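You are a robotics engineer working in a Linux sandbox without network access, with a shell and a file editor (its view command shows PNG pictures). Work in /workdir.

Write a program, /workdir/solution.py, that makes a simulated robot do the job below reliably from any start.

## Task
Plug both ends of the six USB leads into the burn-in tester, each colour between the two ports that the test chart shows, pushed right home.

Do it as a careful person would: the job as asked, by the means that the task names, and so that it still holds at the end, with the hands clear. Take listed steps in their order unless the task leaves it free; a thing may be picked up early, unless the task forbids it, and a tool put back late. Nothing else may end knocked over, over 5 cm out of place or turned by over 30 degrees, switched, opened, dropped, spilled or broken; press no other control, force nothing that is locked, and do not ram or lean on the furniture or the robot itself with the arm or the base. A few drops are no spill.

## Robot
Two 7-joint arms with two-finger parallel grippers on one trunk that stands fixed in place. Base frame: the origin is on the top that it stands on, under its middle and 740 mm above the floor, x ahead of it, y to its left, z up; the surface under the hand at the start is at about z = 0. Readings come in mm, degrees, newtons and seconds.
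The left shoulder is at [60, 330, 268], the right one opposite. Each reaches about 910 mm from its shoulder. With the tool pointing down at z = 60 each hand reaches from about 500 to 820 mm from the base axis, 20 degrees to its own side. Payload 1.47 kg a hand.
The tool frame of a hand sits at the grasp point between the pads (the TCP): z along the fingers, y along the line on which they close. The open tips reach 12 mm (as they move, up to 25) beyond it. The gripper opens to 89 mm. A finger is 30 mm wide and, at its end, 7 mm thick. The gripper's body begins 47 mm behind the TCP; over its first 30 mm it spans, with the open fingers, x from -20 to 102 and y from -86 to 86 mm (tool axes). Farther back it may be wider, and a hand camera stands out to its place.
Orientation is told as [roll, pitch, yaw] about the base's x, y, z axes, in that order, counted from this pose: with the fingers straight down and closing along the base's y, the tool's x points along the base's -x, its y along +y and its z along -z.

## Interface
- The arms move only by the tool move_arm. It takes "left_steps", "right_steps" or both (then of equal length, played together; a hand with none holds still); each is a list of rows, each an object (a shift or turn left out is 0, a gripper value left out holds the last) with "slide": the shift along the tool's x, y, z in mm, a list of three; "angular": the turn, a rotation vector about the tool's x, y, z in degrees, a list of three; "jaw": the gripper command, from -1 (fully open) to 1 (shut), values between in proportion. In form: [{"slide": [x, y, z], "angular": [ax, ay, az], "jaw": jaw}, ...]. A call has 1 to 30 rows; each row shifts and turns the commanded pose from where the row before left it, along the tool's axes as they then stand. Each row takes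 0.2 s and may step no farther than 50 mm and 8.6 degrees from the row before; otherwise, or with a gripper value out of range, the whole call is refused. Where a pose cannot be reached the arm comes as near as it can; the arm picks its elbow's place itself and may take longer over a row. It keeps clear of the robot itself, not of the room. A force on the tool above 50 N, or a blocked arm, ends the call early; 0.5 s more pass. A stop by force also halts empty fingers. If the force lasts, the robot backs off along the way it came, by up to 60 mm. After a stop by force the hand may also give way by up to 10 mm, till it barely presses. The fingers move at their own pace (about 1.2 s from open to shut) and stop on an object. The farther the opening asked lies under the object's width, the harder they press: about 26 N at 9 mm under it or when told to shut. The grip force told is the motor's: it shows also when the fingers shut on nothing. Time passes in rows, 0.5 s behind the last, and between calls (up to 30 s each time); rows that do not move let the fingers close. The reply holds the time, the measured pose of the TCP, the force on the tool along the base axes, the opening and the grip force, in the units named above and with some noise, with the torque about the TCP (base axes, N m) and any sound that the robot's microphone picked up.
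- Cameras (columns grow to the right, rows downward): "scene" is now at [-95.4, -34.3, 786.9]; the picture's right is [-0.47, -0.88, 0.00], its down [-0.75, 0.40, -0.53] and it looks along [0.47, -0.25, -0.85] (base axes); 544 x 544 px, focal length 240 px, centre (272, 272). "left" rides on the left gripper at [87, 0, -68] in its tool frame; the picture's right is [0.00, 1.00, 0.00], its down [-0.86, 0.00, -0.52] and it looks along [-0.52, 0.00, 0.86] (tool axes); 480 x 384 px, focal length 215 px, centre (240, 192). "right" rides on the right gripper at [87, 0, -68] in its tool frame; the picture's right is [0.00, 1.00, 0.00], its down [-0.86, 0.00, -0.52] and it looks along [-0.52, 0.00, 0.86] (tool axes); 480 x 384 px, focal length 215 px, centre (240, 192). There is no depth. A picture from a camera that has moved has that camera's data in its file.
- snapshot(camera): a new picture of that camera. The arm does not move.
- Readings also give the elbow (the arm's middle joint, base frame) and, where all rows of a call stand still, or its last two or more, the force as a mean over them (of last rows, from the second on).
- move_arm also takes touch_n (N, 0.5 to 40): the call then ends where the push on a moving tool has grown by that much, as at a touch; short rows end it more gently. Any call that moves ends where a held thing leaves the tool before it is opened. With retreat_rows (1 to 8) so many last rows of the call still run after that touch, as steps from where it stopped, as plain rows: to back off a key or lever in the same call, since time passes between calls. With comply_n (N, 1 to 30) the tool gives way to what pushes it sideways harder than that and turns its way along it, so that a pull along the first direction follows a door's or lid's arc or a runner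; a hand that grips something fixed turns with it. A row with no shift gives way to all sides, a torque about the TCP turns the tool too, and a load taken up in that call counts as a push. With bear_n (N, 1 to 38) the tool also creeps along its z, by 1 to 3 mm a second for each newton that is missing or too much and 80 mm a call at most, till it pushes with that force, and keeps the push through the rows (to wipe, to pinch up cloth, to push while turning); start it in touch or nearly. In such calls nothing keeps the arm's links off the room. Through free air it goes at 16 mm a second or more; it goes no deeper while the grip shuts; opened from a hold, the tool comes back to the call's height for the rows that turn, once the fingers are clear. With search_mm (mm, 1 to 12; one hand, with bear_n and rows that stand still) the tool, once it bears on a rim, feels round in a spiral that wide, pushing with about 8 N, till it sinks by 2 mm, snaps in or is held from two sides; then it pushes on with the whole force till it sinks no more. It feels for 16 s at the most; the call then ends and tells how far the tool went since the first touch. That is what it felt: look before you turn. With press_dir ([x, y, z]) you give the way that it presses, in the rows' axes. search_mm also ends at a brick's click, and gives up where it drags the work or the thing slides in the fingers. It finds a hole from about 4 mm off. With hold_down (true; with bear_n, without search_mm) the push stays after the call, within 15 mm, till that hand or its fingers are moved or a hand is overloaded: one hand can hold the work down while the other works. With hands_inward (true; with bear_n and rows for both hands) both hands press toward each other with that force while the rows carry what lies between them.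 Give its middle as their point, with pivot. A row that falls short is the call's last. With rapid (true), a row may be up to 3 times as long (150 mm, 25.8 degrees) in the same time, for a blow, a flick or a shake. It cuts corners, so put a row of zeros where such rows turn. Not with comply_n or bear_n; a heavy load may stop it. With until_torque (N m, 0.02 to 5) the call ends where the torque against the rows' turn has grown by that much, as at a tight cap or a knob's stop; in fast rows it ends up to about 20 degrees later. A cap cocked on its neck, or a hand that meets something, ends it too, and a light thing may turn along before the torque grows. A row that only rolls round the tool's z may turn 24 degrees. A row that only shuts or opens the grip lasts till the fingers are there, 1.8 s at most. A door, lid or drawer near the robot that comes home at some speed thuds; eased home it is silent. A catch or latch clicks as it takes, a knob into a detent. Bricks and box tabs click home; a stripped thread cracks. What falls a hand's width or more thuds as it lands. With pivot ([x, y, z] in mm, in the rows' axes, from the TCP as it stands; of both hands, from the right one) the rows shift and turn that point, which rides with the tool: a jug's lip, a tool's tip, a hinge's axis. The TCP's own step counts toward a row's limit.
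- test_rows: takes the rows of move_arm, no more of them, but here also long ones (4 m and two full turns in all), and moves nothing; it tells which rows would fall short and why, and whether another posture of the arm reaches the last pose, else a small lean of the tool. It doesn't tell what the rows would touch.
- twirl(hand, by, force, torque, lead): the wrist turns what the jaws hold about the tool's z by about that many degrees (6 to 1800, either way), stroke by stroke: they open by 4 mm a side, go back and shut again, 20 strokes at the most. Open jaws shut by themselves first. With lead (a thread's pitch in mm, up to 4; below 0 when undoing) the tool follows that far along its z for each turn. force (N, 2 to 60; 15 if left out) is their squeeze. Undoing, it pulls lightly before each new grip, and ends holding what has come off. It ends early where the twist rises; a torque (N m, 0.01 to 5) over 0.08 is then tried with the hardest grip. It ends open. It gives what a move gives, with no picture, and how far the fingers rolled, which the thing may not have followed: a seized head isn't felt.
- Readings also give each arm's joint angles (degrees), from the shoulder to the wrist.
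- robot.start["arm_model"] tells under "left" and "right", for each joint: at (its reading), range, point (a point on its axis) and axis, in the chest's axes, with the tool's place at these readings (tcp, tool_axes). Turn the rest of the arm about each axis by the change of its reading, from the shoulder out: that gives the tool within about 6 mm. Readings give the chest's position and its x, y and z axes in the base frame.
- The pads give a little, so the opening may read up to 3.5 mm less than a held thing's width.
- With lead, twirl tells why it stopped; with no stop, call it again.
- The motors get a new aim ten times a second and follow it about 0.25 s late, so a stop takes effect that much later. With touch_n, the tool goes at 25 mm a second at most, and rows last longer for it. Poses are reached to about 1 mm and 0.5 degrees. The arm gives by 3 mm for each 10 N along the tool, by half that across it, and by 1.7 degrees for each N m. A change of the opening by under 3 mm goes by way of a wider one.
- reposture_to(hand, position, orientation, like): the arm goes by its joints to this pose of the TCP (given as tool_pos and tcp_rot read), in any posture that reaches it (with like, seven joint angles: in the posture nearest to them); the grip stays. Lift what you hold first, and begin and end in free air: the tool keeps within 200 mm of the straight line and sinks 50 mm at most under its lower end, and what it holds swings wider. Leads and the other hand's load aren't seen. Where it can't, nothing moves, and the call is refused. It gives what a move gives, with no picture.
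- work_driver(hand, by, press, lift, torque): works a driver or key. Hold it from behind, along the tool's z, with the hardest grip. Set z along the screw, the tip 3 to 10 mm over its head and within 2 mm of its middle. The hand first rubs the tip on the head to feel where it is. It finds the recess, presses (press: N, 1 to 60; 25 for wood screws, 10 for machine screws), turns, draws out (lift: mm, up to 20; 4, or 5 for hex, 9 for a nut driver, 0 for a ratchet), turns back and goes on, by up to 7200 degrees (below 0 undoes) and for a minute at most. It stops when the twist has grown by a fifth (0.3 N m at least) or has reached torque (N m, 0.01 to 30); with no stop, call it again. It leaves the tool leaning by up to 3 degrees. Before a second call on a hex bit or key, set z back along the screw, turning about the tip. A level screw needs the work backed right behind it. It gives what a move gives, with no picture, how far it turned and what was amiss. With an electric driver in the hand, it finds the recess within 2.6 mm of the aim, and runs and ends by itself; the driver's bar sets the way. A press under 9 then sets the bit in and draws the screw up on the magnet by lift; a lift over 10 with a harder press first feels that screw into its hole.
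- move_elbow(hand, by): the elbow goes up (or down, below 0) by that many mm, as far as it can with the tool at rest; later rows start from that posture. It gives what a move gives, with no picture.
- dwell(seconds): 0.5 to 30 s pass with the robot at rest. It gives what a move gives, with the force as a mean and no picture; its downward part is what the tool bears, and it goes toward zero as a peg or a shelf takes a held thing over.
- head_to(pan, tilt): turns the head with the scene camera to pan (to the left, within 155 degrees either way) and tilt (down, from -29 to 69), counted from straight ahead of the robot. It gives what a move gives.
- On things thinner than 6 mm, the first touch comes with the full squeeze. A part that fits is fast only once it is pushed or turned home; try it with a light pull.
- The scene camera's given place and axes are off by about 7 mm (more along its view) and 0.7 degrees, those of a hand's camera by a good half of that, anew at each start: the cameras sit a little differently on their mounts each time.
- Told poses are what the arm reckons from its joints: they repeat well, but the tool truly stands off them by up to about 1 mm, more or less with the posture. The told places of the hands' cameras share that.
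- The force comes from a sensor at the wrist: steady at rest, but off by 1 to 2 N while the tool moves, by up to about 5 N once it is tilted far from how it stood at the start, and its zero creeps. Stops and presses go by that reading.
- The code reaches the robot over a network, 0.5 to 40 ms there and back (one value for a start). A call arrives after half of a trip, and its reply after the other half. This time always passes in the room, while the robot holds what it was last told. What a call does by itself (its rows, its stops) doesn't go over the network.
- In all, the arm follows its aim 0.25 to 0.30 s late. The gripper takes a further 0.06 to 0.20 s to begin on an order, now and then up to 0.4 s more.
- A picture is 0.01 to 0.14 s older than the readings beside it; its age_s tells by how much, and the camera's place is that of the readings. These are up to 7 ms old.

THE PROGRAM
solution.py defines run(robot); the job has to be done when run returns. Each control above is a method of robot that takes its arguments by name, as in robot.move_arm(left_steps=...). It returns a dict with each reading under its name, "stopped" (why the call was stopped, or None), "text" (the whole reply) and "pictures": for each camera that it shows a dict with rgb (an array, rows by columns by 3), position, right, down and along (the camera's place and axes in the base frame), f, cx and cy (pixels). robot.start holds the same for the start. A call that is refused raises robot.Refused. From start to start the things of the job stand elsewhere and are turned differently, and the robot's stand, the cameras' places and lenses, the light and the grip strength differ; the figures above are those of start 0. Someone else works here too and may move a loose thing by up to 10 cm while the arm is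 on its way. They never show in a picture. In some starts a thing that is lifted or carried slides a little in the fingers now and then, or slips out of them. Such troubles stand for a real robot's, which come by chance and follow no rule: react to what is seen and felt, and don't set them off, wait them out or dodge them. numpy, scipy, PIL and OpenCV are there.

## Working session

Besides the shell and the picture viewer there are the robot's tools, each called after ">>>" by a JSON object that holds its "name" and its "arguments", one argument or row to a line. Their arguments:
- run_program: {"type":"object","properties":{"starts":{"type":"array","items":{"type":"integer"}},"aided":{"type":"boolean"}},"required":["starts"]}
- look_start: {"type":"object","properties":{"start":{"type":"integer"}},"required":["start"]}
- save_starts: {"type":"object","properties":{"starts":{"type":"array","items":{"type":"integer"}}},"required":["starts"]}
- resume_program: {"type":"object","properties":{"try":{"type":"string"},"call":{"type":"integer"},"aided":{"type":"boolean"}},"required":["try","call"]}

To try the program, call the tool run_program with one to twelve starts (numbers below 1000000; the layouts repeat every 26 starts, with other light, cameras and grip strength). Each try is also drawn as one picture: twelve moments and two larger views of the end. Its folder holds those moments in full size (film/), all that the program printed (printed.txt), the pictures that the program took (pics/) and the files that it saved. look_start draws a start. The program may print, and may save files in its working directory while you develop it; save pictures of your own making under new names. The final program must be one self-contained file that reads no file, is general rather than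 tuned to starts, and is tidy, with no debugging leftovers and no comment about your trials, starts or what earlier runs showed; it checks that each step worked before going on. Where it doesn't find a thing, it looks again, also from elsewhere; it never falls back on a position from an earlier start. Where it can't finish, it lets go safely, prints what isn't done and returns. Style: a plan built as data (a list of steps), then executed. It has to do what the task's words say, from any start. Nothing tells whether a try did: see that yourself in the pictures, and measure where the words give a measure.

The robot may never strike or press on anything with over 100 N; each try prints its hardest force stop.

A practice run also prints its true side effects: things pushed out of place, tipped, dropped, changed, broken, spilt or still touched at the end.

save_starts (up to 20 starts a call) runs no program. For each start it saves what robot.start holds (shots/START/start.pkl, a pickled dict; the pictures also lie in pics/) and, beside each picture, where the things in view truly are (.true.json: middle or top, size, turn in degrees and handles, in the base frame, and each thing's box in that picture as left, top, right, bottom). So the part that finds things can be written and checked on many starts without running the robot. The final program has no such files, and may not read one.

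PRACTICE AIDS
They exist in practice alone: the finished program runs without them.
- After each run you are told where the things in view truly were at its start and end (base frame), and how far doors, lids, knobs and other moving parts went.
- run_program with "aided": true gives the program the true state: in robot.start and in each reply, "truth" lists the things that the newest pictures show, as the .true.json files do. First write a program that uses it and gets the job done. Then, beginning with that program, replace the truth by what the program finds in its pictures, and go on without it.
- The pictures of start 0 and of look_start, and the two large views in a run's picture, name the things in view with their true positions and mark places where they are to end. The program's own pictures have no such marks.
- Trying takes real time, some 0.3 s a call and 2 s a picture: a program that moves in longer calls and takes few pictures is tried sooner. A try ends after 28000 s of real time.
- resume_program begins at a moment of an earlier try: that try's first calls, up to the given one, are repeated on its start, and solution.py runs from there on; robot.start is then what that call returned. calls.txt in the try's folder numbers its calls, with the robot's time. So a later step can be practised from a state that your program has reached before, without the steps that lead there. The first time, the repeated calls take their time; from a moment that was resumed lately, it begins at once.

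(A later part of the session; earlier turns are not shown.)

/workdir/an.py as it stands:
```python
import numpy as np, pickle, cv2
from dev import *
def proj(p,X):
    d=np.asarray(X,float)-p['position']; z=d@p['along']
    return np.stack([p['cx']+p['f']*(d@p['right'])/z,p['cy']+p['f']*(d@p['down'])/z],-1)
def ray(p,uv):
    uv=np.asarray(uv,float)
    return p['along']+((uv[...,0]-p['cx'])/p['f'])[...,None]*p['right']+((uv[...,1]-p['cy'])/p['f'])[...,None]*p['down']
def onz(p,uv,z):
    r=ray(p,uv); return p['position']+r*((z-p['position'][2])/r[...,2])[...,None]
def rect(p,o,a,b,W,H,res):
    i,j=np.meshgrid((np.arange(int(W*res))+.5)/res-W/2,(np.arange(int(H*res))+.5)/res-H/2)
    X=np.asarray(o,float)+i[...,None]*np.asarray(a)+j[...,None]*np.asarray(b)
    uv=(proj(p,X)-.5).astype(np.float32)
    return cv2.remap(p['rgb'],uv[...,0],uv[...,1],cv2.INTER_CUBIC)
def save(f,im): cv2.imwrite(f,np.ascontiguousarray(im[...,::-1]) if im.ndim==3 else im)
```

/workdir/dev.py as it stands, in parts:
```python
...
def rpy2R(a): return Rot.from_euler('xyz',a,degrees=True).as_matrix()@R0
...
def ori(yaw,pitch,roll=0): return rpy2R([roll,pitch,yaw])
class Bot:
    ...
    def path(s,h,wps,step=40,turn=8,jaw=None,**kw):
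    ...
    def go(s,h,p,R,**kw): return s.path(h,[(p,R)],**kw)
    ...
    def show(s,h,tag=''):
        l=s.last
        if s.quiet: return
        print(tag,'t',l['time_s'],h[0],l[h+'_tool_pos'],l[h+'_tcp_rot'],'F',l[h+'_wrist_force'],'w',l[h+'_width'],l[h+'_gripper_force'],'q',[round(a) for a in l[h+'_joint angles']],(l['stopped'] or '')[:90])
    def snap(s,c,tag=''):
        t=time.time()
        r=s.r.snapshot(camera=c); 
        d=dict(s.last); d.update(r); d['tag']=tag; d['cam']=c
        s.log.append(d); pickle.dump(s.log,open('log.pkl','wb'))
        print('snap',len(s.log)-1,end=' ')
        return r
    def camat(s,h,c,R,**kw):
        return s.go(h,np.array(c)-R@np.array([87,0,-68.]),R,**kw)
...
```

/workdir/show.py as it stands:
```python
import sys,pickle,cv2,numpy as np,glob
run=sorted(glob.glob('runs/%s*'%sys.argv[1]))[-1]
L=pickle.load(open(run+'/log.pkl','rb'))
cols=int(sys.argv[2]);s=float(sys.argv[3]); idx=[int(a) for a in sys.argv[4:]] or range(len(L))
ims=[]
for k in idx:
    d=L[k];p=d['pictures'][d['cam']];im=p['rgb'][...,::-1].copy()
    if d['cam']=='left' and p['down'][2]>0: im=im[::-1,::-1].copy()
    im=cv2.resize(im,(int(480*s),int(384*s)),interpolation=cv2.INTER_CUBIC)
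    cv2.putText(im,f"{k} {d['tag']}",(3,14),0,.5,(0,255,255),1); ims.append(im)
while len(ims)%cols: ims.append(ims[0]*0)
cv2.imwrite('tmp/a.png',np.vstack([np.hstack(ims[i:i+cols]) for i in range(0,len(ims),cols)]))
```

View /workdir/tmp/a.png

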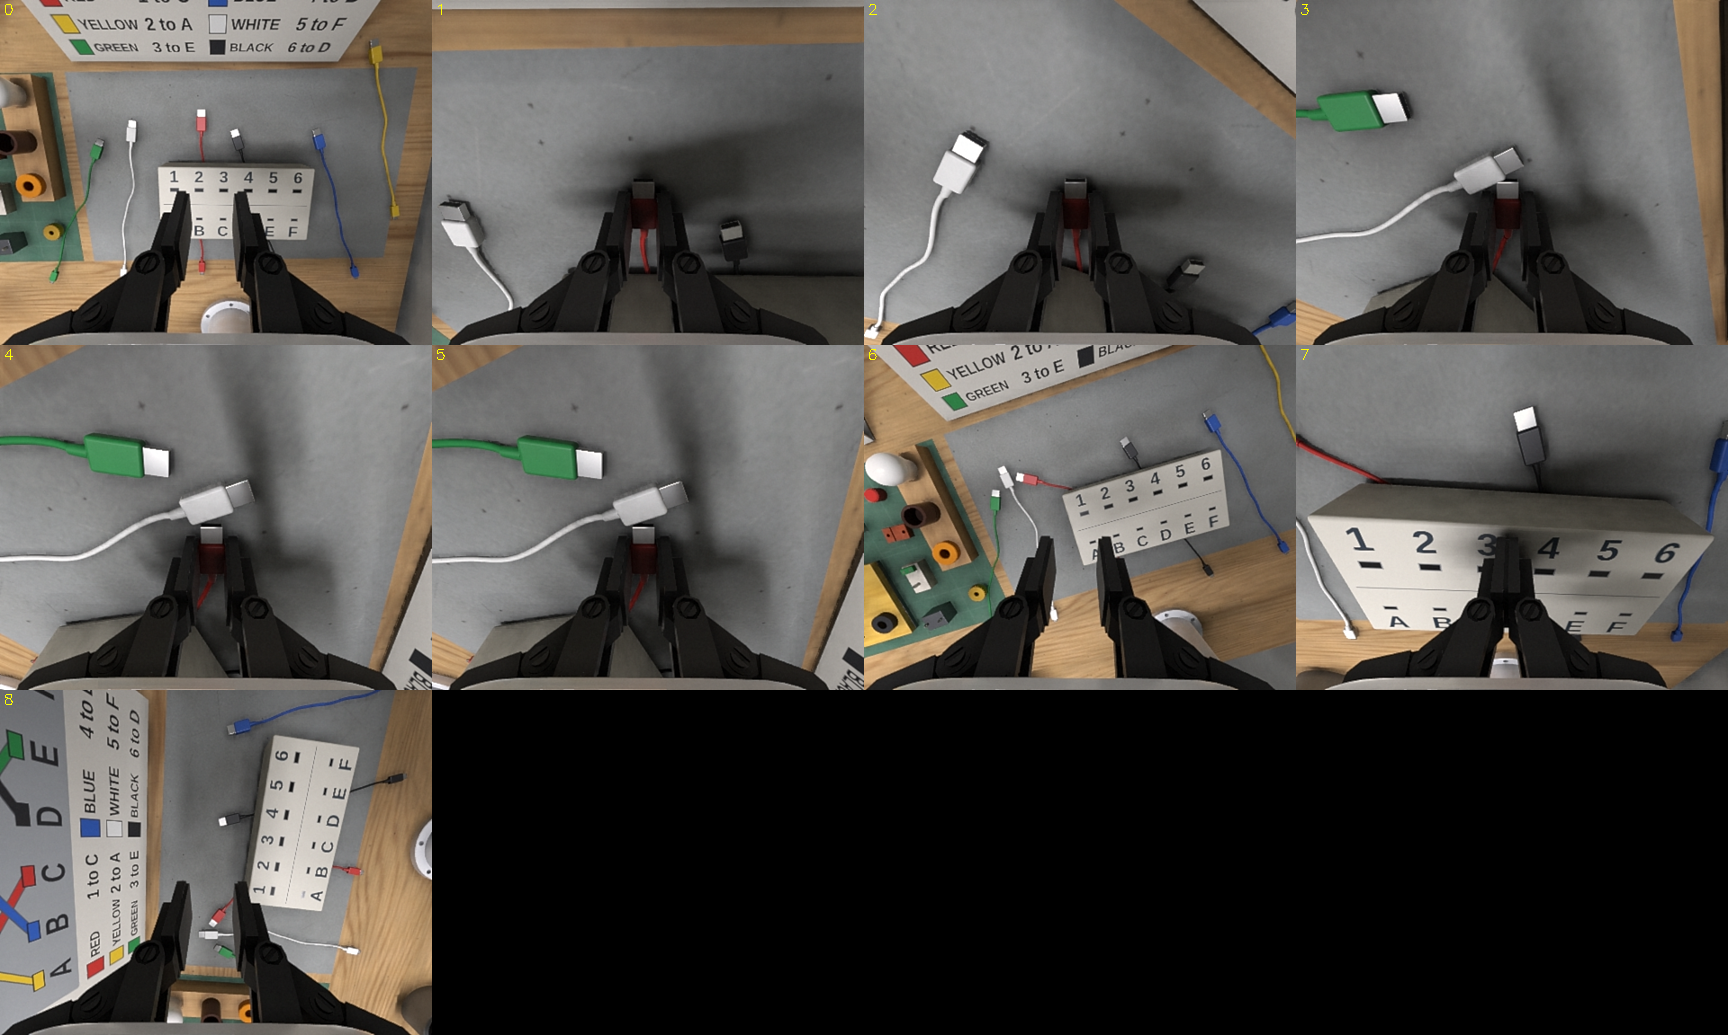

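```bash
cd /workdir; cat > kin.py <<'E'
import numpy as np
from scipy.spatial.transform import Rotation as Rot
def skew(a): return np.array([[0,-a[2],a[1]],[a[2],0,-a[0]],[-a[1],a[0],0.]])
class Arm:
    def __init__(s,st,h):
        m=st['arm_model'][h]; c=np.array(st['chest position'])
        s.at=np.radians(m['at']); s.lim=np.radians(m['range']); s.P=np.array(m['point'])+c
        s.A=np.array(m['axis']); s.A/=np.linalg.norm(s.A,axis=1)[:,None]; s.t=np.array(m['tcp'])+c; s.R=np.array(m['tool_axes']).T
        s.K=[skew(a) for a in s.A]
    def fk(s,q):
        R=np.eye(3);t=np.zeros(3);P=[];A=[]
        for i in range(7):
            P.append(R@s.P[i]+t);A.append(R@s.A[i]);d=q[i]-s.at[i]
            R=R@(np.eye(3)+np.sin(d)*s.K[i]+(1-np.cos(d))*s.K[i]@s.K[i]); t=P[-1]-R@s.P[i]
        return R@s.t+t,R@s.R,np.array(P),np.array(A)
    def ik(s,q,p,R,w=np.ones(7),n=20):
        q=q.copy()
        for _ in range(n):
            t,Q,P,A=s.fk(q); e=np.r_[(p-t)/300,Rot.from_matrix(R@Q.T).as_rotvec()]
            if np.abs(e).max()<1e-4: break
            J=np.vstack([np.cross(A,t-P).T/300,A.T])
            q+=w*(J.T@np.linalg.solve(J*w@J.T+1e-4*np.eye(6),e))
        return q
E
python3 - <<'E'
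import re,pickle,ast
from kin import *
from an import *
st=pickle.load(open('shots/2/start.pkl','rb')); a=Arm(st,'right')
t,R,P,A=a.fk(np.zeros(7)); print(np.round(P,1),np.round(A,2),t,np.round(R,2))
for run in ('004','005'):
    q=a.at
    for l in open(f'runs/{run}_start2/printed.txt'):
        m=re.match(r'mv .* r (\[.*?\]) (\[.*?\]).* q (\[.*?\])',l)
        if not m: continue
        p,rp,q1=[np.array(ast.literal_eval(x),float) for x in m.groups()]
        t,Q,_,_=a.fk(q); R=rpy2R(rp); rv=Rot.from_matrix(R@Q.T).as_rotvec(); x=q
        for k in np.linspace(0,1,20): x=a.ik(x,t+(p-t)*k,Rot.from_rotvec(rv*k).as_matrix()@Q)
        if np.abs(q1-np.degrees(q)).max()>8: print(q1,np.round(np.degrees(x)-q1))
        q=np.radians(q1)
st=pickle.load(open('shots/0/start.pkl','rb'));p=st['pictures']['scene']
print(onz(p,[[366,365],[493,540]],-740),onz(p,[[302,177],[420,307]],0))
E
```

```text
[[  60.  -330.   268.1]
 [  60.  -330.   268.1]
 [  60.  -330.1  561.1]
 [ 112.6 -330.   561.1]
 [  35.1 -330.   903.7]
 [  35.1 -330.   903.7]
 [ -40.9 -330.  1000.7]] [[ 0.  0.  1.]
 [ 0.  1.  0.]
 [ 0.  0.  1.]
 [ 0.  1.  0.]
 [ 0.  0.  1.]
 [ 0.  1. -0.]
 [ 0.  0.  1.]] [ -40.83435381 -329.98257653 1150.52022447] [[-1. -0.  0.]
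 [ 0. -1.  0.]
 [ 0.  0.  1.]]
[-98. -30.  95.  95.  26. 114. 173.] [ 49.  48. -22.   2. -29.  -8.  35.]
[-95. -56.  88. 117.  55.  92. 168.] [ -0.  17.   7.   1. -12. -11.   9.]
[-108.  -61.  102.  110.   59.   92.  168.] [-0.  0.  0.  0.  0. -0.  0.]
[-92. -54.  76. 139.  56.  73. 130.] [-1. -0.  0. -0.  0.  0. -1.]
[-107.  -54.   92.  139.   66.   62.  126.] [-0.  0.  0. -0. -0.  0. -0.]
[-92. -55.  69. 144.  53.  72. 123.] [-0. -0.  0. -0.  0.  1.  0.]
[-82. -36.  63. 145.  38.  59.  45.] [ 1. -0.  0.  0. -1.  0.  0.]
[-73. -16.  58. 140.  18.  51. -22.] [-0. -0.  1. -1.  0. -0. -1.]
[-73.  14.  58. 142. -23.  32.   9.] [ 1.  0. -1.  0.  0. -0. -0.]
[-58.   6.  37. 164. -18. -13.   1.] [ 1. -0. -2. -0. -0.  0.  0.]
[-70.   0.  42. 169. -36. -16.  13.] [ 2.  0. -2.  0. -1.  0.  1.]
[-27. -34.  41. 136.  23.  72.  92.] [-0. -0.  0.  0. -0.  0. -1.]
[-16.  23.  53. 111. -22.  57.  47.] [ 0.  0.  1. -0. -0.  0.  0.]
[ -8.  34.  43. 115. -33.  44.  54.] [-1.  0.  1. -0. -1. -0.  1.]
[  3.  25.  30. 127. -60.  25.  82.] [-1. -0.  1. -0. -0. -0.  0.]
[  17.   22.   20.  131. -114.   32.  139.] [-1.  0.  2.  0.  0.  1. -1.]
[  22.   25.   21.  136. -126.   52.  154.] [ 1. -0. -0. -0. -0. -0.  1.]
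[  21.   24.   23.  130. -113.   41.  141.] [-0.  0.  0.  0. -0.  0.  0.]
[  19.   16.   24.  132. -105.   36.  133.] [ 0. -0.  0. -0.  0.  0. -0.]
[-10.  40.  35.  88.   2.  90.  39.] [-1.  1.  1.  0. -0. -0.  0.]
[ -6.  47.  32.  69.   1. 101.  39.] [-0.  1.  1.  0. -1. -0.  0.]
[ -9. -26.  38. 135.  11.  59.  37.] [ 0. -0.  0.  0. -0. -0.  0.]
[[-105.86553067 -670.83726659 -740.        ]
 [-946.30484027 -689.04993705 -740.        ]] [[ 7.71358749e+02 -6.67379981e+02 -1.13686838e-13]
 [-3.70057863e+01 -6.57988927e+02  0.00000000e+00]]
```

```bash
cd /workdir; cat > exp.py <<'E'
def run(robot):
    b=Bot(robot); h='right'; b.quiet=True
    p=robot.start['pictures']['scene']; c=p['position']-p['along']*p['position'][2]/p['along'][2]
    b.go('left',[380,250,420],ori(0,0))
    p0=b.cmd[h][0]; az=np.arctan2(p0[1]+330,p0[0]-60)
    b.path(h,[([p0[0],p0[1],350],ori(0,0)),([60+330*np.cos(az/2),-330+330*np.sin(az/2),350],ori(90,0)),([390,-330,350],ori(180,0))],jaw=.6)
    cx,cy=c[0],c[1]-40
    for pos,yaw,pitch in [((440,cy,450),180,15),((400,cy,430),180,-15),((cx+120,cy+170,330),180,15),((cx+40,cy+170,300),180,-10),((cx+120,cy-150,330),180,15),((cx+40,cy-150,300),180,-10),((cx+80,cy,250),180,10),((cx+30,cy+80,250),270,10),((cx+30,cy-80,250),90,10)]:
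        r=b.camat(h,pos,ori(yaw,pitch))
        if r['stopped']: b.quiet=False; b.show(h); b.quiet=True
        b.last=robot.dwell(seconds=.5); b.snap(h)
    b.snap('scene')
E
cat dev.py exp.py > solution.py
```

```text
(no output)
```

>>> {"name": "run_program", "arguments": {
  "starts": [1,3,4,6,8,9],
  "aided": true
}}

```text
start 1: the program ran to its end; ended at 37 s after 30 calls; force stops 0; side effects: pressed on wallx- with the arm or base; picture: runs/009_start1/film.png
truly, at the start (base frame, mm): red usb lead middle [319.0, -153.0, 2.0]; red wide plug middle [460.0, -132.0, 4.0], turned -81.0 degrees; red slim plug middle [182.0, -174.0, 4.0], turned -81.0 degrees; yellow usb lead middle [454.0, -509.0, 2.0]; yellow wide plug middle [594.0, -532.0, 4.0], turned -100.0 degrees; yellow slim plug middle [315.0, -492.0, 4.0], turned -94.0 degrees; green usb lead middle [286.0, -76.0, 2.0]; green wide plug middle [424.0, -41.0, 4.0], turned -76.0 degrees; green slim plug middle [151.0, -109.0, 4.0], turned -76.0 degrees; blue usb lead middle [445.0, -587.0, 2.0]; blue wide plug middle [587.0, -574.0, 4.0], turned -84.0 degrees; blue slim plug middle [306.0, -601.0, 4.0], turned -84.0 degrees; white usb lead middle [396.0, -109.0, 2.0]; white wide plug middle [539.0, -106.0, 4.0], turned -89.0 degrees; white slim plug middle [257.0, -112.0, 4.0], turned -89.0 degrees; black usb lead middle [376.0, -458.0, 2.0]
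truly, at the end (base frame, mm): red usb lead middle [319.0, -153.0, 2.0]; red wide plug middle [460.0, -132.0, 4.0], turned -81.0 degrees; red slim plug middle [182.0, -174.0, 4.0], turned -81.0 degrees; yellow usb lead middle [454.0, -509.0, 2.0]; yellow wide plug middle [594.0, -532.0, 4.0], turned -100.0 degrees; yellow slim plug middle [315.0, -492.0, 4.0], turned -94.0 degrees; green usb lead middle [286.0, -76.0, 2.0]; green wide plug middle [424.0, -41.0, 4.0], turned -76.0 degrees; green slim plug middle [151.0, -109.0, 4.0], turned -76.0 degrees; blue usb lead middle [445.0, -587.0, 2.0]; blue wide plug middle [587.0, -574.0, 4.0], turned -84.0 degrees; white usb lead middle [396.0, -109.0, 2.0]; white wide plug middle [539.0, -106.0, 4.0], turned -89.0 degrees; white slim plug middle [257.0, -112.0, 4.0], turned -89.0 degrees; black usb lead middle [376.0, -458.0, 2.0]; black wide plug middle [513.0, -419.0, 4.0], turned -74.0 degrees
snap 0 snap 1 snap 2 snap 3 snap 4 snap 5 snap 6 snap 7  t 36.1 r [372.6, -336.3, 171.9] [0.3, 8.3, 36.3] F [4.3, 8.3, 1.7] w 17.9 0.1 q [75, -52, -62, 143, -45, 83, -175] stopped in row 18 (right hand): the arm was blocked (forearm on something outside); the co
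snap 8 snap 9

start 3: the program ran to its end; ended at 38 s after 30 calls; force stops 0; side effects: none; picture: runs/009_start3/film.png
truly, at the start (base frame, mm): red usb lead middle [374.0, -229.0, 2.0]; red wide plug middle [509.0, -271.0, 5.0], turned -105.0 degrees; red slim plug middle [241.0, -194.0, 4.0], turned -98.0 degrees; yellow usb lead middle [330.0, -510.0, 2.0]; yellow wide plug middle [457.0, -574.0, 4.0], turned -117.0 degrees; yellow slim plug middle [206.0, -447.0, 4.0], turned -117.0 degrees; green usb lead middle [263.0, -88.0, 2.0]; green wide plug middle [405.0, -100.0, 4.0], turned -95.0 degrees; green slim plug middle [124.0, -76.0, 4.0], turned -95.0 degrees; blue usb lead middle [511.0, -613.0, 2.0]; blue wide plug middle [653.0, -605.0, 4.0], turned -87.0 degrees; blue slim plug middle [371.0, -620.0, 4.0], turned -87.0 degrees; white usb lead middle [301.0, -225.0, 4.0]; white wide plug middle [443.0, -216.0, 4.0], turned -85.0 degrees; white slim plug middle [162.0, -231.0, 4.0], turned -88.0 degrees; black usb lead middle [388.0, -490.0, 3.0]
truly, at the end (base frame, mm): red usb lead middle [374.0, -229.0, 2.0]; red wide plug middle [509.0, -271.0, 5.0], turned -105.0 degrees; red slim plug middle [241.0, -194.0, 4.0], turned -98.0 degrees; yellow usb lead middle [330.0, -510.0, 2.0]; green usb lead middle [263.0, -88.0, 2.0]; green wide plug middle [405.0, -100.0, 4.0], turned -95.0 degrees; green slim plug middle [124.0, -76.0, 4.0], turned -95.0 degrees; white usb lead middle [301.0, -225.0, 4.0]; white wide plug middle [443.0, -216.0, 4.0], turned -85.0 degrees; white slim plug middle [162.0, -231.0, 4.0], turned -88.0 degrees; black usb lead middle [388.0, -490.0, 3.0]; black wide plug middle [530.0, -481.0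, 4.0], turned -87.0 degrees; burn-in tester middle [402.0, -368.0, 26.0], turned -91.0 degrees; test chart middle [666.0, -352.0, 133.0], turned -91.0 degrees; plug-in lamp holder middle [445.0, -1.0, 39.0], turned -90.0 degrees; small round bulb middle [515.0, -1.0, 44.0], turned -90.0 degrees
snap 0 snap 1 snap 2 snap 3 snap 4 snap 5 snap 6 snap 7 snap 8 snap 9

start 4: the program ran to its end; ended at 38 s after 30 calls; force stops 0; side effects: none; picture: runs/009_start4/film.png
truly, at the start (base frame, mm): red usb lead middle [269.0, -394.0, 2.0]; red wide plug middle [408.0, -364.0, 4.0], turned -78.0 degrees; red slim plug middle [133.0, -424.0, 4.0], turned -78.0 degrees; yellow usb lead middle [227.0, -697.0, 3.0]; yellow wide plug middle [369.0, -682.0, 4.0], turned -86.0 degrees; yellow slim plug middle [89.0, -717.0, 4.0], turned -82.0 degrees; green usb lead middle [220.0, -172.0, 2.0]; green wide plug middle [363.0, -174.0, 4.0], turned -91.0 degrees; green slim plug middle [81.0, -171.0, 4.0], turned -91.0 degrees; blue usb lead middle [189.0, -693.0, 2.0]; blue wide plug middle [320.0, -746.0, 4.0], turned -108.0 degrees; blue slim plug middle [59.0, -647.0, 4.0], turned -100.0 degrees; white usb lead middle [178.0, -242.0, 2.0]; white wide plug middle [320.0, -235.0, 4.0], turned -87.0 degrees; white slim plug middle [38.0, -250.0, 4.0], turned -87.0 degrees; black usb lead middle [284.0, -563.0, 2.0]
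truly, at the end (base frame, mm): red usb lead middle [269.0, -394.0, 2.0]; red wide plug middle [408.0, -364.0, 4.0], turned -78.0 degrees; red slim plug middle [133.0, -424.0, 4.0], turned -78.0 degrees; yellow usb lead middle [227.0, -697.0, 3.0]; yellow wide plug middle [369.0, -682.0, 4.0], turned -86.0 degrees; green usb lead middle [220.0, -172.0, 2.0]; green wide plug middle [363.0, -174.0, 4.0], turned -91.0 degrees; green slim plug middle [81.0, -171.0, 4.0], turned -91.0 degrees; white usb lead middle [178.0, -242.0, 2.0]; white wide plug middle [320.0, -235.0, 4.0], turned -87.0 degrees; white slim plug middle [38.0, -250.0, 4.0], turned -87.0 degrees; black usb lead middle [284.0, -563.0, 2.0]; black wide plug middle [426.0, -569.0, 4.0], turned -93.0 degrees; black slim plug middle [145.0, -557.0, 4.0], turned -93.0 degrees; burn-in tester middle [246.0, -448.0, 26.0], turned -90.0 degrees; test chart middle [563.0, -466.0, 133.0], turned -90.0 degrees
snap 0 snap 1 snap 2 snap 3 snap 4 snap 5 snap 6 snap 7 snap 8 snap 9

start 6: the program ran to its end; ended at 36 s after 30 calls; force stops 0; side effects: none; picture: runs/009_start6/film.png
truly, at the start (base frame, mm): red usb lead middle [308.0, -240.0, 2.0]; red wide plug middle [450.0, -248.0, 4.0], turned -93.0 degrees; red slim plug middle [168.0, -234.0, 4.0], turned -93.0 degrees; yellow usb lead middle [265.0, -567.0, 2.0]; yellow wide plug middle [407.0, -579.0, 4.0], turned -95.0 degrees; yellow slim plug middle [126.0, -556.0, 4.0], turned -95.0 degrees; green usb lead middle [209.0, -134.0, 2.0]; green wide plug middle [350.0, -153.0, 4.0], turned -98.0 degrees; green slim plug middle [71.0, -115.0, 4.0], turned -98.0 degrees; blue usb lead middle [233.0, -689.0, 2.0];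 blue wide plug middle [375.0, -675.0, 4.0], turned -84.0 degrees; blue slim plug middle [94.0, -703.0, 4.0], turned -84.0 degrees; white usb lead middle [398.0, -180.0, 2.0]; white wide plug middle [540.0, -171.0, 4.0], turned -86.0 degrees; white slim plug middle [259.0, -189.0, 4.0], turned -87.0 degrees; black usb lead middle [296.0, -524.0, 2.0]
truly, at the end (base frame, mm): red usb lead middle [308.0, -240.0, 2.0]; red wide plug middle [450.0, -248.0, 4.0], turned -93.0 degrees; red slim plug middle [168.0, -234.0, 4.0], turned -93.0 degrees; yellow usb lead middle [265.0, -567.0, 2.0]; yellow wide plug middle [407.0, -579.0, 4.0], turned -95.0 degrees; green usb lead middle [209.0, -134.0, 2.0]; green wide plug middle [350.0, -153.0, 4.0], turned -98.0 degrees; green slim plug middle [71.0, -115.0, 4.0], turned -98.0 degrees; white usb lead middle [398.0, -180.0, 2.0]; white wide plug middle [540.0, -171.0, 4.0], turned -86.0 degrees; white slim plug middle [259.0, -189.0, 4.0], turned -87.0 degrees; black usb lead middle [296.0, -524.0, 2.0]; black wide plug middle [438.0, -525.0, 4.0], turned -90.0 degrees; burn-in tester middle [294.0, -371.0, 25.0], turned -88.0 degrees; yoke thumb nut middle [230.0, -51.0, 8.0], turned -90.0 degrees; heat guard middle [325.0, -51.0, 24.0], turned -90.0 degrees
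snap 0 snap 1 snap 2 snap 3 snap 4 snap 5 snap 6 snap 7 snap 8 snap 9

start 8: the program ran to its end; ended at 26 s after 30 calls; force stops 0; side effects: none; picture: runs/009_start8/film.png
truly, at the start (base frame, mm): red usb lead middle [236.0, -124.0, 2.0]; red wide plug middle [379.0, -128.0, 4.0], turned -92.0 degrees; red slim plug middle [97.0, -119.0, 4.0], turned -92.0 degrees; yellow usb lead middle [231.0, -557.0, 3.0]; yellow wide plug middle [370.0, -529.0, 5.0], turned -74.0 degrees; green usb lead middle [287.0, -29.0, 2.0]; green wide plug middle [430.0, -30.0, 4.0], turned -91.0 degrees; green slim plug middle [148.0, -27.0, 4.0], turned -91.0 degrees; blue usb lead middle [378.0, -549.0, 2.0]; blue wide plug middle [520.0, -556.0, 4.0], turned -91.0 degrees; white usb lead middle [381.0, -72.0, 2.0]; white wide plug middle [522.0, -51.0, 4.0], turned -82.0 degrees; white slim plug middle [243.0, -92.0, 4.0], turned -82.0 degrees; black usb lead middle [241.0, -385.0, 2.0]; black wide plug middle [382.0, -365.0, 5.0], turned -82.0 degrees; test chart middle [567.0, -306.0, 133.0], turned -88.0 degrees
truly, at the end (base frame, mm): red usb lead middle [236.0, -124.0, 2.0]; red wide plug middle [379.0, -128.0, 4.0], turned -92.0 degrees; red slim plug middle [97.0, -119.0, 4.0], turned -92.0 degrees; green usb lead middle [287.0, -29.0, 2.0]; green wide plug middle [430.0, -30.0, 4.0], turned -91.0 degrees; green slim plug middle [148.0, -27.0, 4.0], turned -91.0 degrees; white usb lead middle [381.0, -72.0, 2.0]; white wide plug middle [522.0, -51.0, 4.0], turned -82.0 degrees; white slim plug middle [243.0, -92.0, 4.0], turned -82.0 degrees; black usb lead middle [241.0, -385.0, 2.0]; black wide plug middle [382.0, -365.0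, 5.0], turned -82.0 degrees; burn-in tester middle [266.0, -314.0, 26.0], turned -87.0 degrees; test chart middle [567.0, -306.0, 133.0], turned -88.0 degrees; press iron middle [400.0, 533.0, 138.0], turned -90.0 degrees; plug-in lamp holder middle [345.0, 49.0, 39.0], turned -90.0 degrees; press leaflet middle [574.0, 305.0, 133.0], turned -90.0 degrees
snap 0 snap 1 snap 2 snap 3 snap 4 snap 5 snap 6 snap 7 snap 8 snap 9

start 9: the program ran to its end; ended at 35 s after 30 calls; force stops 0; side effects: none; picture: runs/009_start9/film.png
truly, at the start (base frame, mm): red usb lead middle [302.0, -106.0, 2.0]; red wide plug middle [442.0, -80.0, 4.0], turned -80.0 degrees; red slim plug middle [165.0, -131.0, 4.0], turned -80.0 degrees; yellow usb lead middle [278.0, -405.0, 4.0]; yellow wide plug middle [408.0, -347.0, 4.0], turned -69.0 degrees; green usb lead middle [294.0, 66.0, 2.0]; green wide plug middle [431.0, 103.0, 4.0], turned -75.0 degrees; green slim plug middle [159.0, 29.0, 4.0], turned -75.0 degrees; blue usb lead middle [311.0, -402.0, 2.0]; blue wide plug middle [451.0, -424.0, 4.0], turned -93.0 degrees; white usb lead middle [463.0, 17.0, 2.0]; white wide plug middle [604.0, 37.0, 4.0], turned -82.0 degrees; white slim plug middle [325.0, -3.0, 4.0], turned -82.0 degrees; black usb lead middle [307.0, -289.0, 2.0]; black wide plug middle [443.0, -248.0, 4.0], turned -73.0 degrees; black slim plug middle [174.0, -329.0, 4.0], turned -74.0 degrees
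truly, at the end (base frame, mm): red usb lead middle [302.0, -106.0, 2.0]; red wide plug middle [442.0, -80.0, 4.0], turned -80.0 degrees; red slim plug middle [165.0, -131.0, 4.0], turned -80.0 degrees; yellow usb lead middle [278.0, -405.0, 4.0]; yellow wide plug middle [408.0, -347.0, 4.0], turned -69.0 degrees; green usb lead middle [294.0, 66.0, 2.0]; green wide plug middle [431.0, 103.0, 4.0], turned -75.0 degrees; green slim plug middle [159.0, 29.0, 4.0], turned -75.0 degrees; blue usb lead middle [311.0, -402.0, 2.0]; blue wide plug middle [451.0, -424.0, 4.0], turned -93.0 degrees; blue slim plug middle [175.0, -373.0, 4.0], turned -99.0 degrees; white usb lead middle [463.0, 17.0, 2.0]; white wide plug middle [604.0, 37.0, 4.0], turned -82.0 degrees; white slim plug middle [325.0, -3.0, 4.0], turned -82.0 degrees; black usb lead middle [307.0, -289.0, 2.0]; black wide plug middle [443.0, -248.0, 4.0], turned -73.0 degrees
snap 0 snap 1 snap 2 snap 3 snap 4 snap 5 snap 6  t 28.6 r [308.4, -228.6, 168.6] [0.0, 10.2, -128.2] F [-0.2, -0.2, -0.3] w 18.1 0.0 q [12, -47, 6, 167, 13, 52, -42] stopped in row 9 (right hand): the arm was blocked (forearm on something outside); the com
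snap 7 snap 8 snap 9
```

```bash
cd /workdir; ls -l --time-style=full-iso runs/*/film.png | tail -6
```

```text
-rw-r--r-- 1 agent agent  950896 1970-01-01 00:00:00.000000000 +0000 runs/009_start1/film.png
-rw-r--r-- 1 agent agent  995121 1970-01-01 00:00:00.000000000 +0000 runs/009_start3/film.png
-rw-r--r-- 1 agent agent 1000389 1970-01-01 00:00:00.000000000 +0000 runs/009_start4/film.png
-rw-r--r-- 1 agent agent  943467 1970-01-01 00:00:00.000000000 +0000 runs/009_start6/film.png
-rw-r--r-- 1 agent agent 1035826 1970-01-01 00:00:00.000000000 +0000 runs/009_start8/film.png
-rw-r--r-- 1 agent agent  899953 1970-01-01 00:00:00.000000000 +0000 runs/009_start9/film.png
```

```bash
cd /workdir; python3 show.py 009_start9 4 0.9 0 1 2 3 4 5 6 7; cp tmp/a.png tmp/b.png; ls runs/009_start9/film; python3 - <<'E'
from an import *
from kin import *
L=pickle.load(open('runs/009_start9/log.pkl','rb'))
st=pickle.load(open('shots/9/start.pkl','rb')); a=Arm(st,'right')
print(L[7]['right_elbow'],np.round(a.fk(np.radians(L[7]['right_joint angles']))[2]))
L1=pickle.load(open('runs/009_start1/log.pkl','rb'))
print(np.round(a.fk(np.radians(L1[8]['right_joint angles']))[2]))
ims=[]
for s in (3,4,5):
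    st=pickle.load(open(f'shots/{s}/start.pkl','rb')); a=Arm(st,'right'); p=st['pictures']['scene']; im=p['rgb'].copy()
    t,R,P,A=a.fk(a.at); pts=proj(p,np.vstack([[60,-330,0],P,t])).astype(np.int32); cv2.polylines(im,[pts],False,(255,0,0))
    for i in (1,3,5):
        for k in (-100,-50,50,100): cv2.circle(im,tuple(proj(p,P[i]+k*A[i]).astype(int).tolist()),2,(0,0,255) if k>0 else (0,200,0),-1)
    ims.append(im)
save('tmp/a.png',np.hstack(ims))
seen=set()
import glob
for f in glob.glob('runs/009_start8/log.pkl'):
  for d in pickle.load(open(f,'rb')):
    for t in d['truth']:
        if 'plug' not in t['name'].split() and 'lead' not in t['name'] and t['name'] not in seen: seen.add(t['name']); print(t['name'],t['centre'],t.get('size'),t.get('yaw'))
E
```

```text
00_0s.png
01_7s.png
02_7s.png
03_14s.png
04_20s.png
05_20s.png
06_26s.png
07_26s.png
08_34s.png
09_35s.png
10_35s.png
11_35s.png
[-116.9, -362.9, 505.1] [[  60. -330.  268.]
 [  60. -330.  268.]
 [-150. -377.  467.]
 [-117. -363.  505.]
 [ 207. -275.  402.]
 [ 207. -275.  402.]
 [ 292. -249.  316.]]
[[  60. -330.  268.]
 [  60. -330.  268.]
 [  -2. -549.  452.]
 [  46. -547.  472.]
 [ 344. -366.  427.]
 [ 344. -366.  427.]
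 [ 389. -326.  319.]]
test chart [567.0, -306.0, 133.0] [420.0, 193.0, 265.0] -88.0
burn-in tester [266.0, -314.0, 26.0] [240.0, 120.0, 50.0] -87.0
press iron [400.0, 533.0, 138.0] [27.0, 27.0, 204.0] -90.0
plug-in lamp holder [345.0, 49.0, 39.0] [36.0, 36.0, 42.0] -90.0
press leaflet [574.0, 305.0, 133.0] [420.0, 193.0, 265.0] -90.0
```

View /workdir/tmp/b.png

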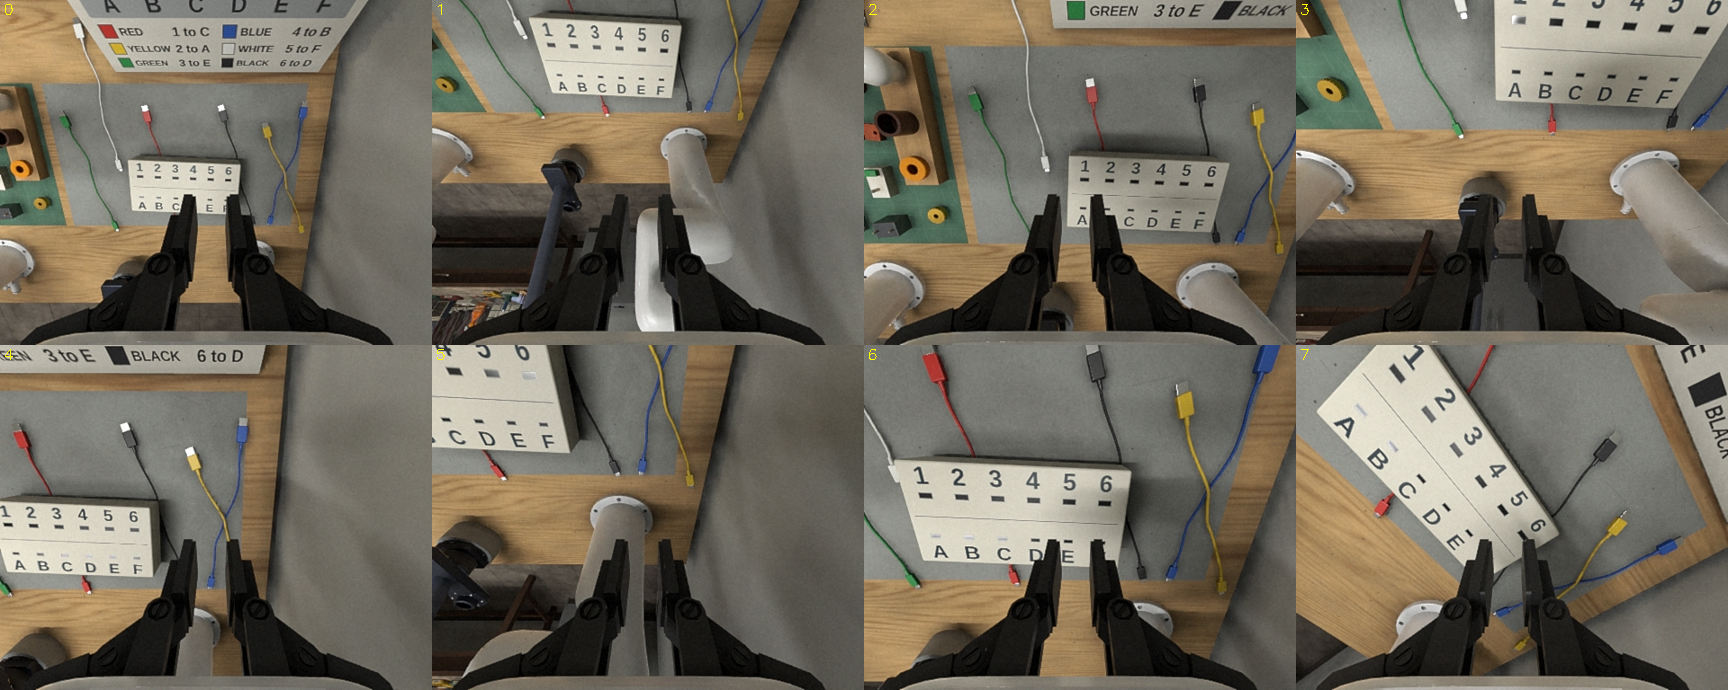

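View /workdir/tmp/a.png

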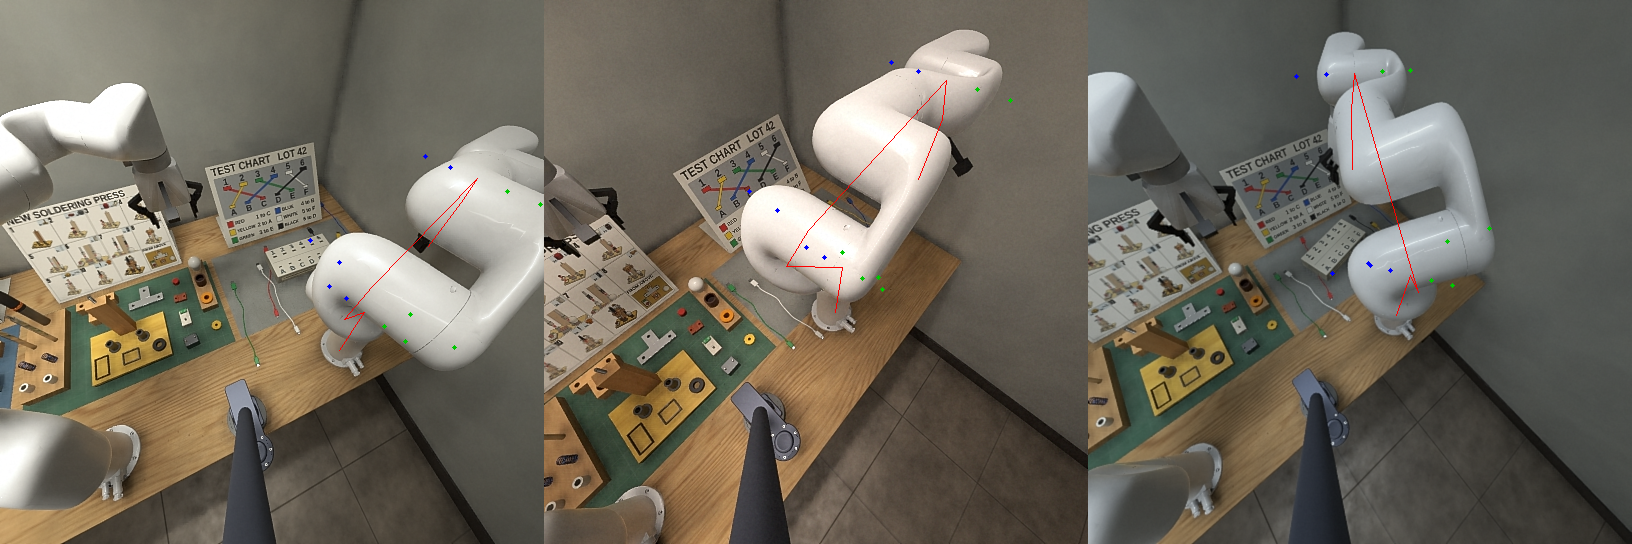

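```bash
cd /workdir
python3 - <<'E'
from an import *
ims=[]
for s,(cx,cy,yaw) in {3:(666,-352,-91),8:(567,-306,-88)}.items():
    st=pickle.load(open(f'shots/{s}/start.pkl','rb')); L=pickle.load(open(f'runs/009_start{s}/log.pkl','rb'))
    a=np.radians(yaw);u=np.array([np.cos(a),np.sin(a),0]);v=np.array([-np.sin(a),np.cos(a),0]);l=np.radians(28)
    up=v*np.sin(l)+np.array([0,0,np.cos(l)]); foot=np.array([cx,cy,1])-96.5*v
    for p in ((st['pictures']['right'],) if s==8 else (st['pictures']['scene'],L[0]['pictures']['right'])):
        im=rect(p,foot+150*up,u,-up,440,320,1.4)
        for x in range(20,440,50): im[:,int(x*1.4)]=(255,0,0)
        for x in range(10,320,50): im[int(x*1.4)]=(255,0,0)
        ims.append(im)
save('tmp/a.png',np.hstack(ims))
ims=[]
for s in (1,9,8):
    L=pickle.load(open(f'runs/009_start{s}/log.pkl','rb'))
    im=rect(L[0]['pictures']['right'],[400,-300,0],[0,-1,0],[-1,0,0],1000,700,.62)
    for x in range(0,1000,100): im[:,int(x*.62)]=(255,0,0)
    for x in range(50,700,100): im[int(x*.62)]=(255,0,0)
    ims.append(im)
save('tmp/b.png',np.hstack(ims))
E
```

```text
(no output)
```

View /workdir/tmp/a.png

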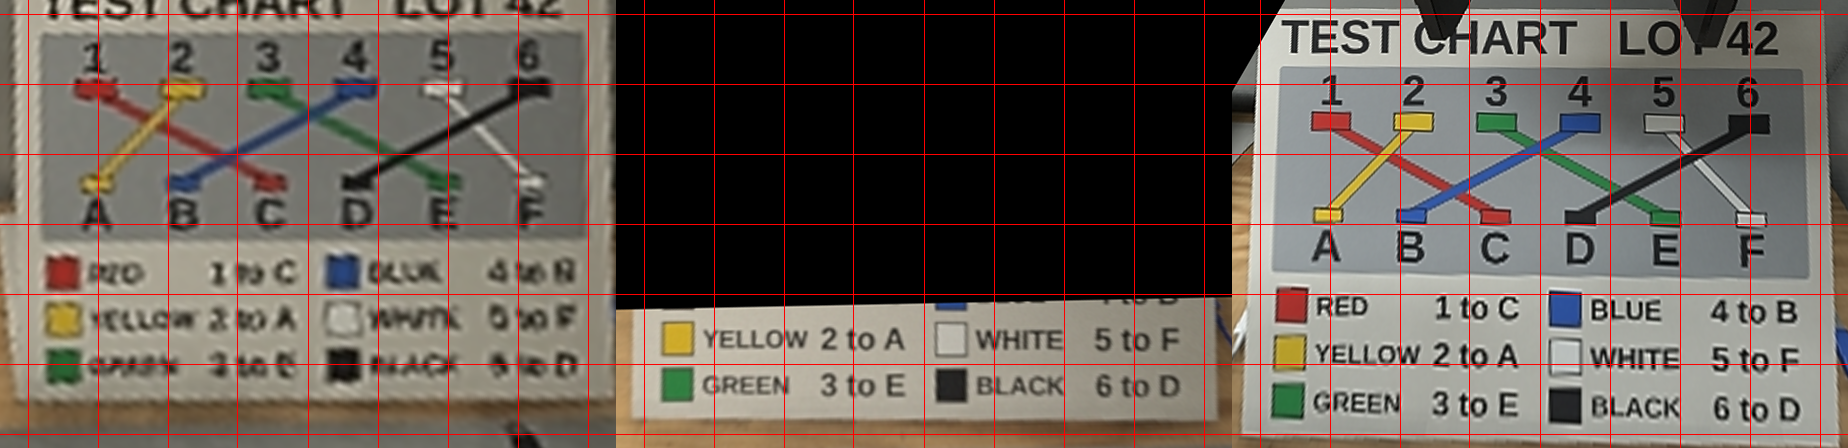

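View /workdir/tmp/b.png

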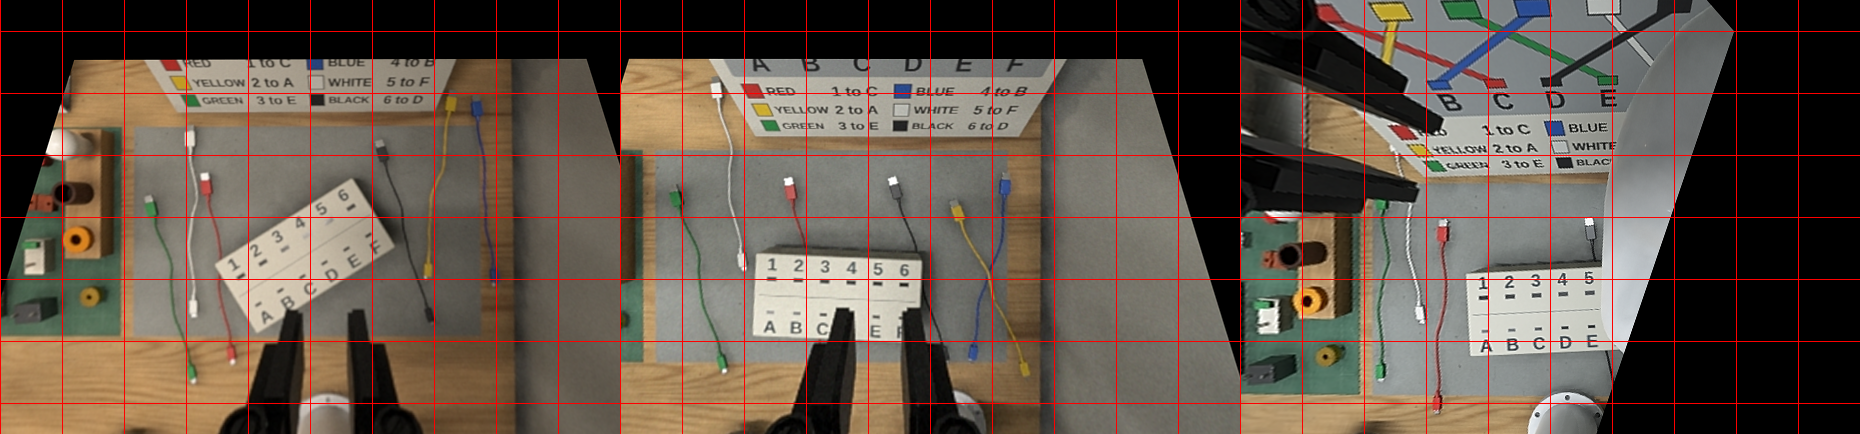

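```bash
cd /workdir; python3 - <<'E'
from an import *
from scipy.optimize import least_squares
def frame(cx,cy,yaw,l,off=96.5):
    a=np.radians(yaw);u=np.array([np.cos(a),np.sin(a),0]);v=np.array([-np.sin(a),np.cos(a),0]);l=np.radians(l)
    return np.array([cx,cy,1])-off*v,u,v*np.sin(l)+np.array([0,0,np.cos(l)])
obs=[]
def add(p,c,x0,pts):
    f,u,up=frame(*c,28)
    for k,(x,y) in pts.items(): obs.append((p,c,k,proj(p,f+((x-x0)/1.4-220)*u+(310-y/1.4)*up)))
s3=pickle.load(open('shots/3/start.pkl','rb'));s8=pickle.load(open('shots/8/start.pkl','rb'));L=pickle.load(open('runs/009_start3/log.pkl','rb'))
add(s3['pictures']['scene'],(666,-352,-91),0,{0:(95,89),1:(529,89),2:(97,184),3:(531,183),4:(63,272),5:(63,366),6:(343,272),7:(344,365)})
add(L[0]['pictures']['right'],(666,-352,-91),616,{5:(677,385),7:(951,385)})
add(s8['pictures']['right'],(567,-306,-88),1232,{0:(1331,121),1:(1749,124),2:(1328,215),3:(1751,219),4:(1291,305),5:(1288,401),6:(1565,309),7:(1565,406)})
def res(x):
    P=np.array([[-x[2],x[3]],[x[2],x[3]],[-x[2],x[4]],[x[2],x[4]],[x[5],x[6]],[x[5],x[7]],[x[8],x[6]],[x[8],x[7]]]);r=[]
    for p,c,k,uv in obs:
        f,u,up=frame(*c,x[0],x[1]); r+=list(proj(p,f+P[k,0]*u+P[k,1]*up)-uv+(x[9:11] if p['cx']>250 else 0))
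    return r
r=least_squares(res,[28,96,150,230,160,-178,105,35,20,0,0]);print(np.round(r.x,1),np.round(r.fun,1))
L=pickle.load(open('runs/009_start9/log.pkl','rb'))
p=L[6]['pictures']['right']
src=(np.array([[925,495],[1105,501],[940,537],[1100,543.5]])-[864,345])/.9
g=p['rgb'].astype(np.float32).mean(2)
L=pickle.load(open('runs/004_start2/log.pkl','rb'))
ims=[]
for k,src in ((1,np.array([[712.5,333],[255,347.5],[727.5,209],[233,225.5]])/2),(2,(np.array([[1821,370],[1077,399],[1867,161],[1019,197.5]])-[960,0])/2)):
    p=L[k]['pictures']['right']
    dst=(np.array([[-95,-24],[95,-24],[-95,24],[95,24]])+[120,60])*7
    H=cv2.getPerspectiveTransform((src-.25).astype(np.float32),dst.astype(np.float32))
    im=cv2.warpPerspective(p['rgb'],H,(1680,840),flags=cv2.INTER_CUBIC)
    for u in range(25,240,38):
        for d in (-10,-5,0,5,10): im[::3,(u+d)*7]=(255,0,0)
    for v in range(0,120,5): im[v*7,::3]=(255,0,0)
    ims.append(im[:300] if k==1 else im[540:])
save('tmp/a.png',np.vstack(ims))
E
```

```text
[  30.2  104.9  150.7  226.2  160.5 -174.9   99.4   40.3   18.4   -0.4
   -5.4] [ 1.6  1.2 -1.4  1.5  1.1  0.4 -1.5  0.9  1.2 -0.2  0.7 -2.2 -0.7  0.1
 -1.  -1.6  0.3  2.2 -0.3  2.2 -0.  -0.4 -0.8  1.2 -0.1 -0.7 -0.9  1.
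  0.1 -0.7  1.2  1.1 -0.3  0.7 -0.2  2.5]
```

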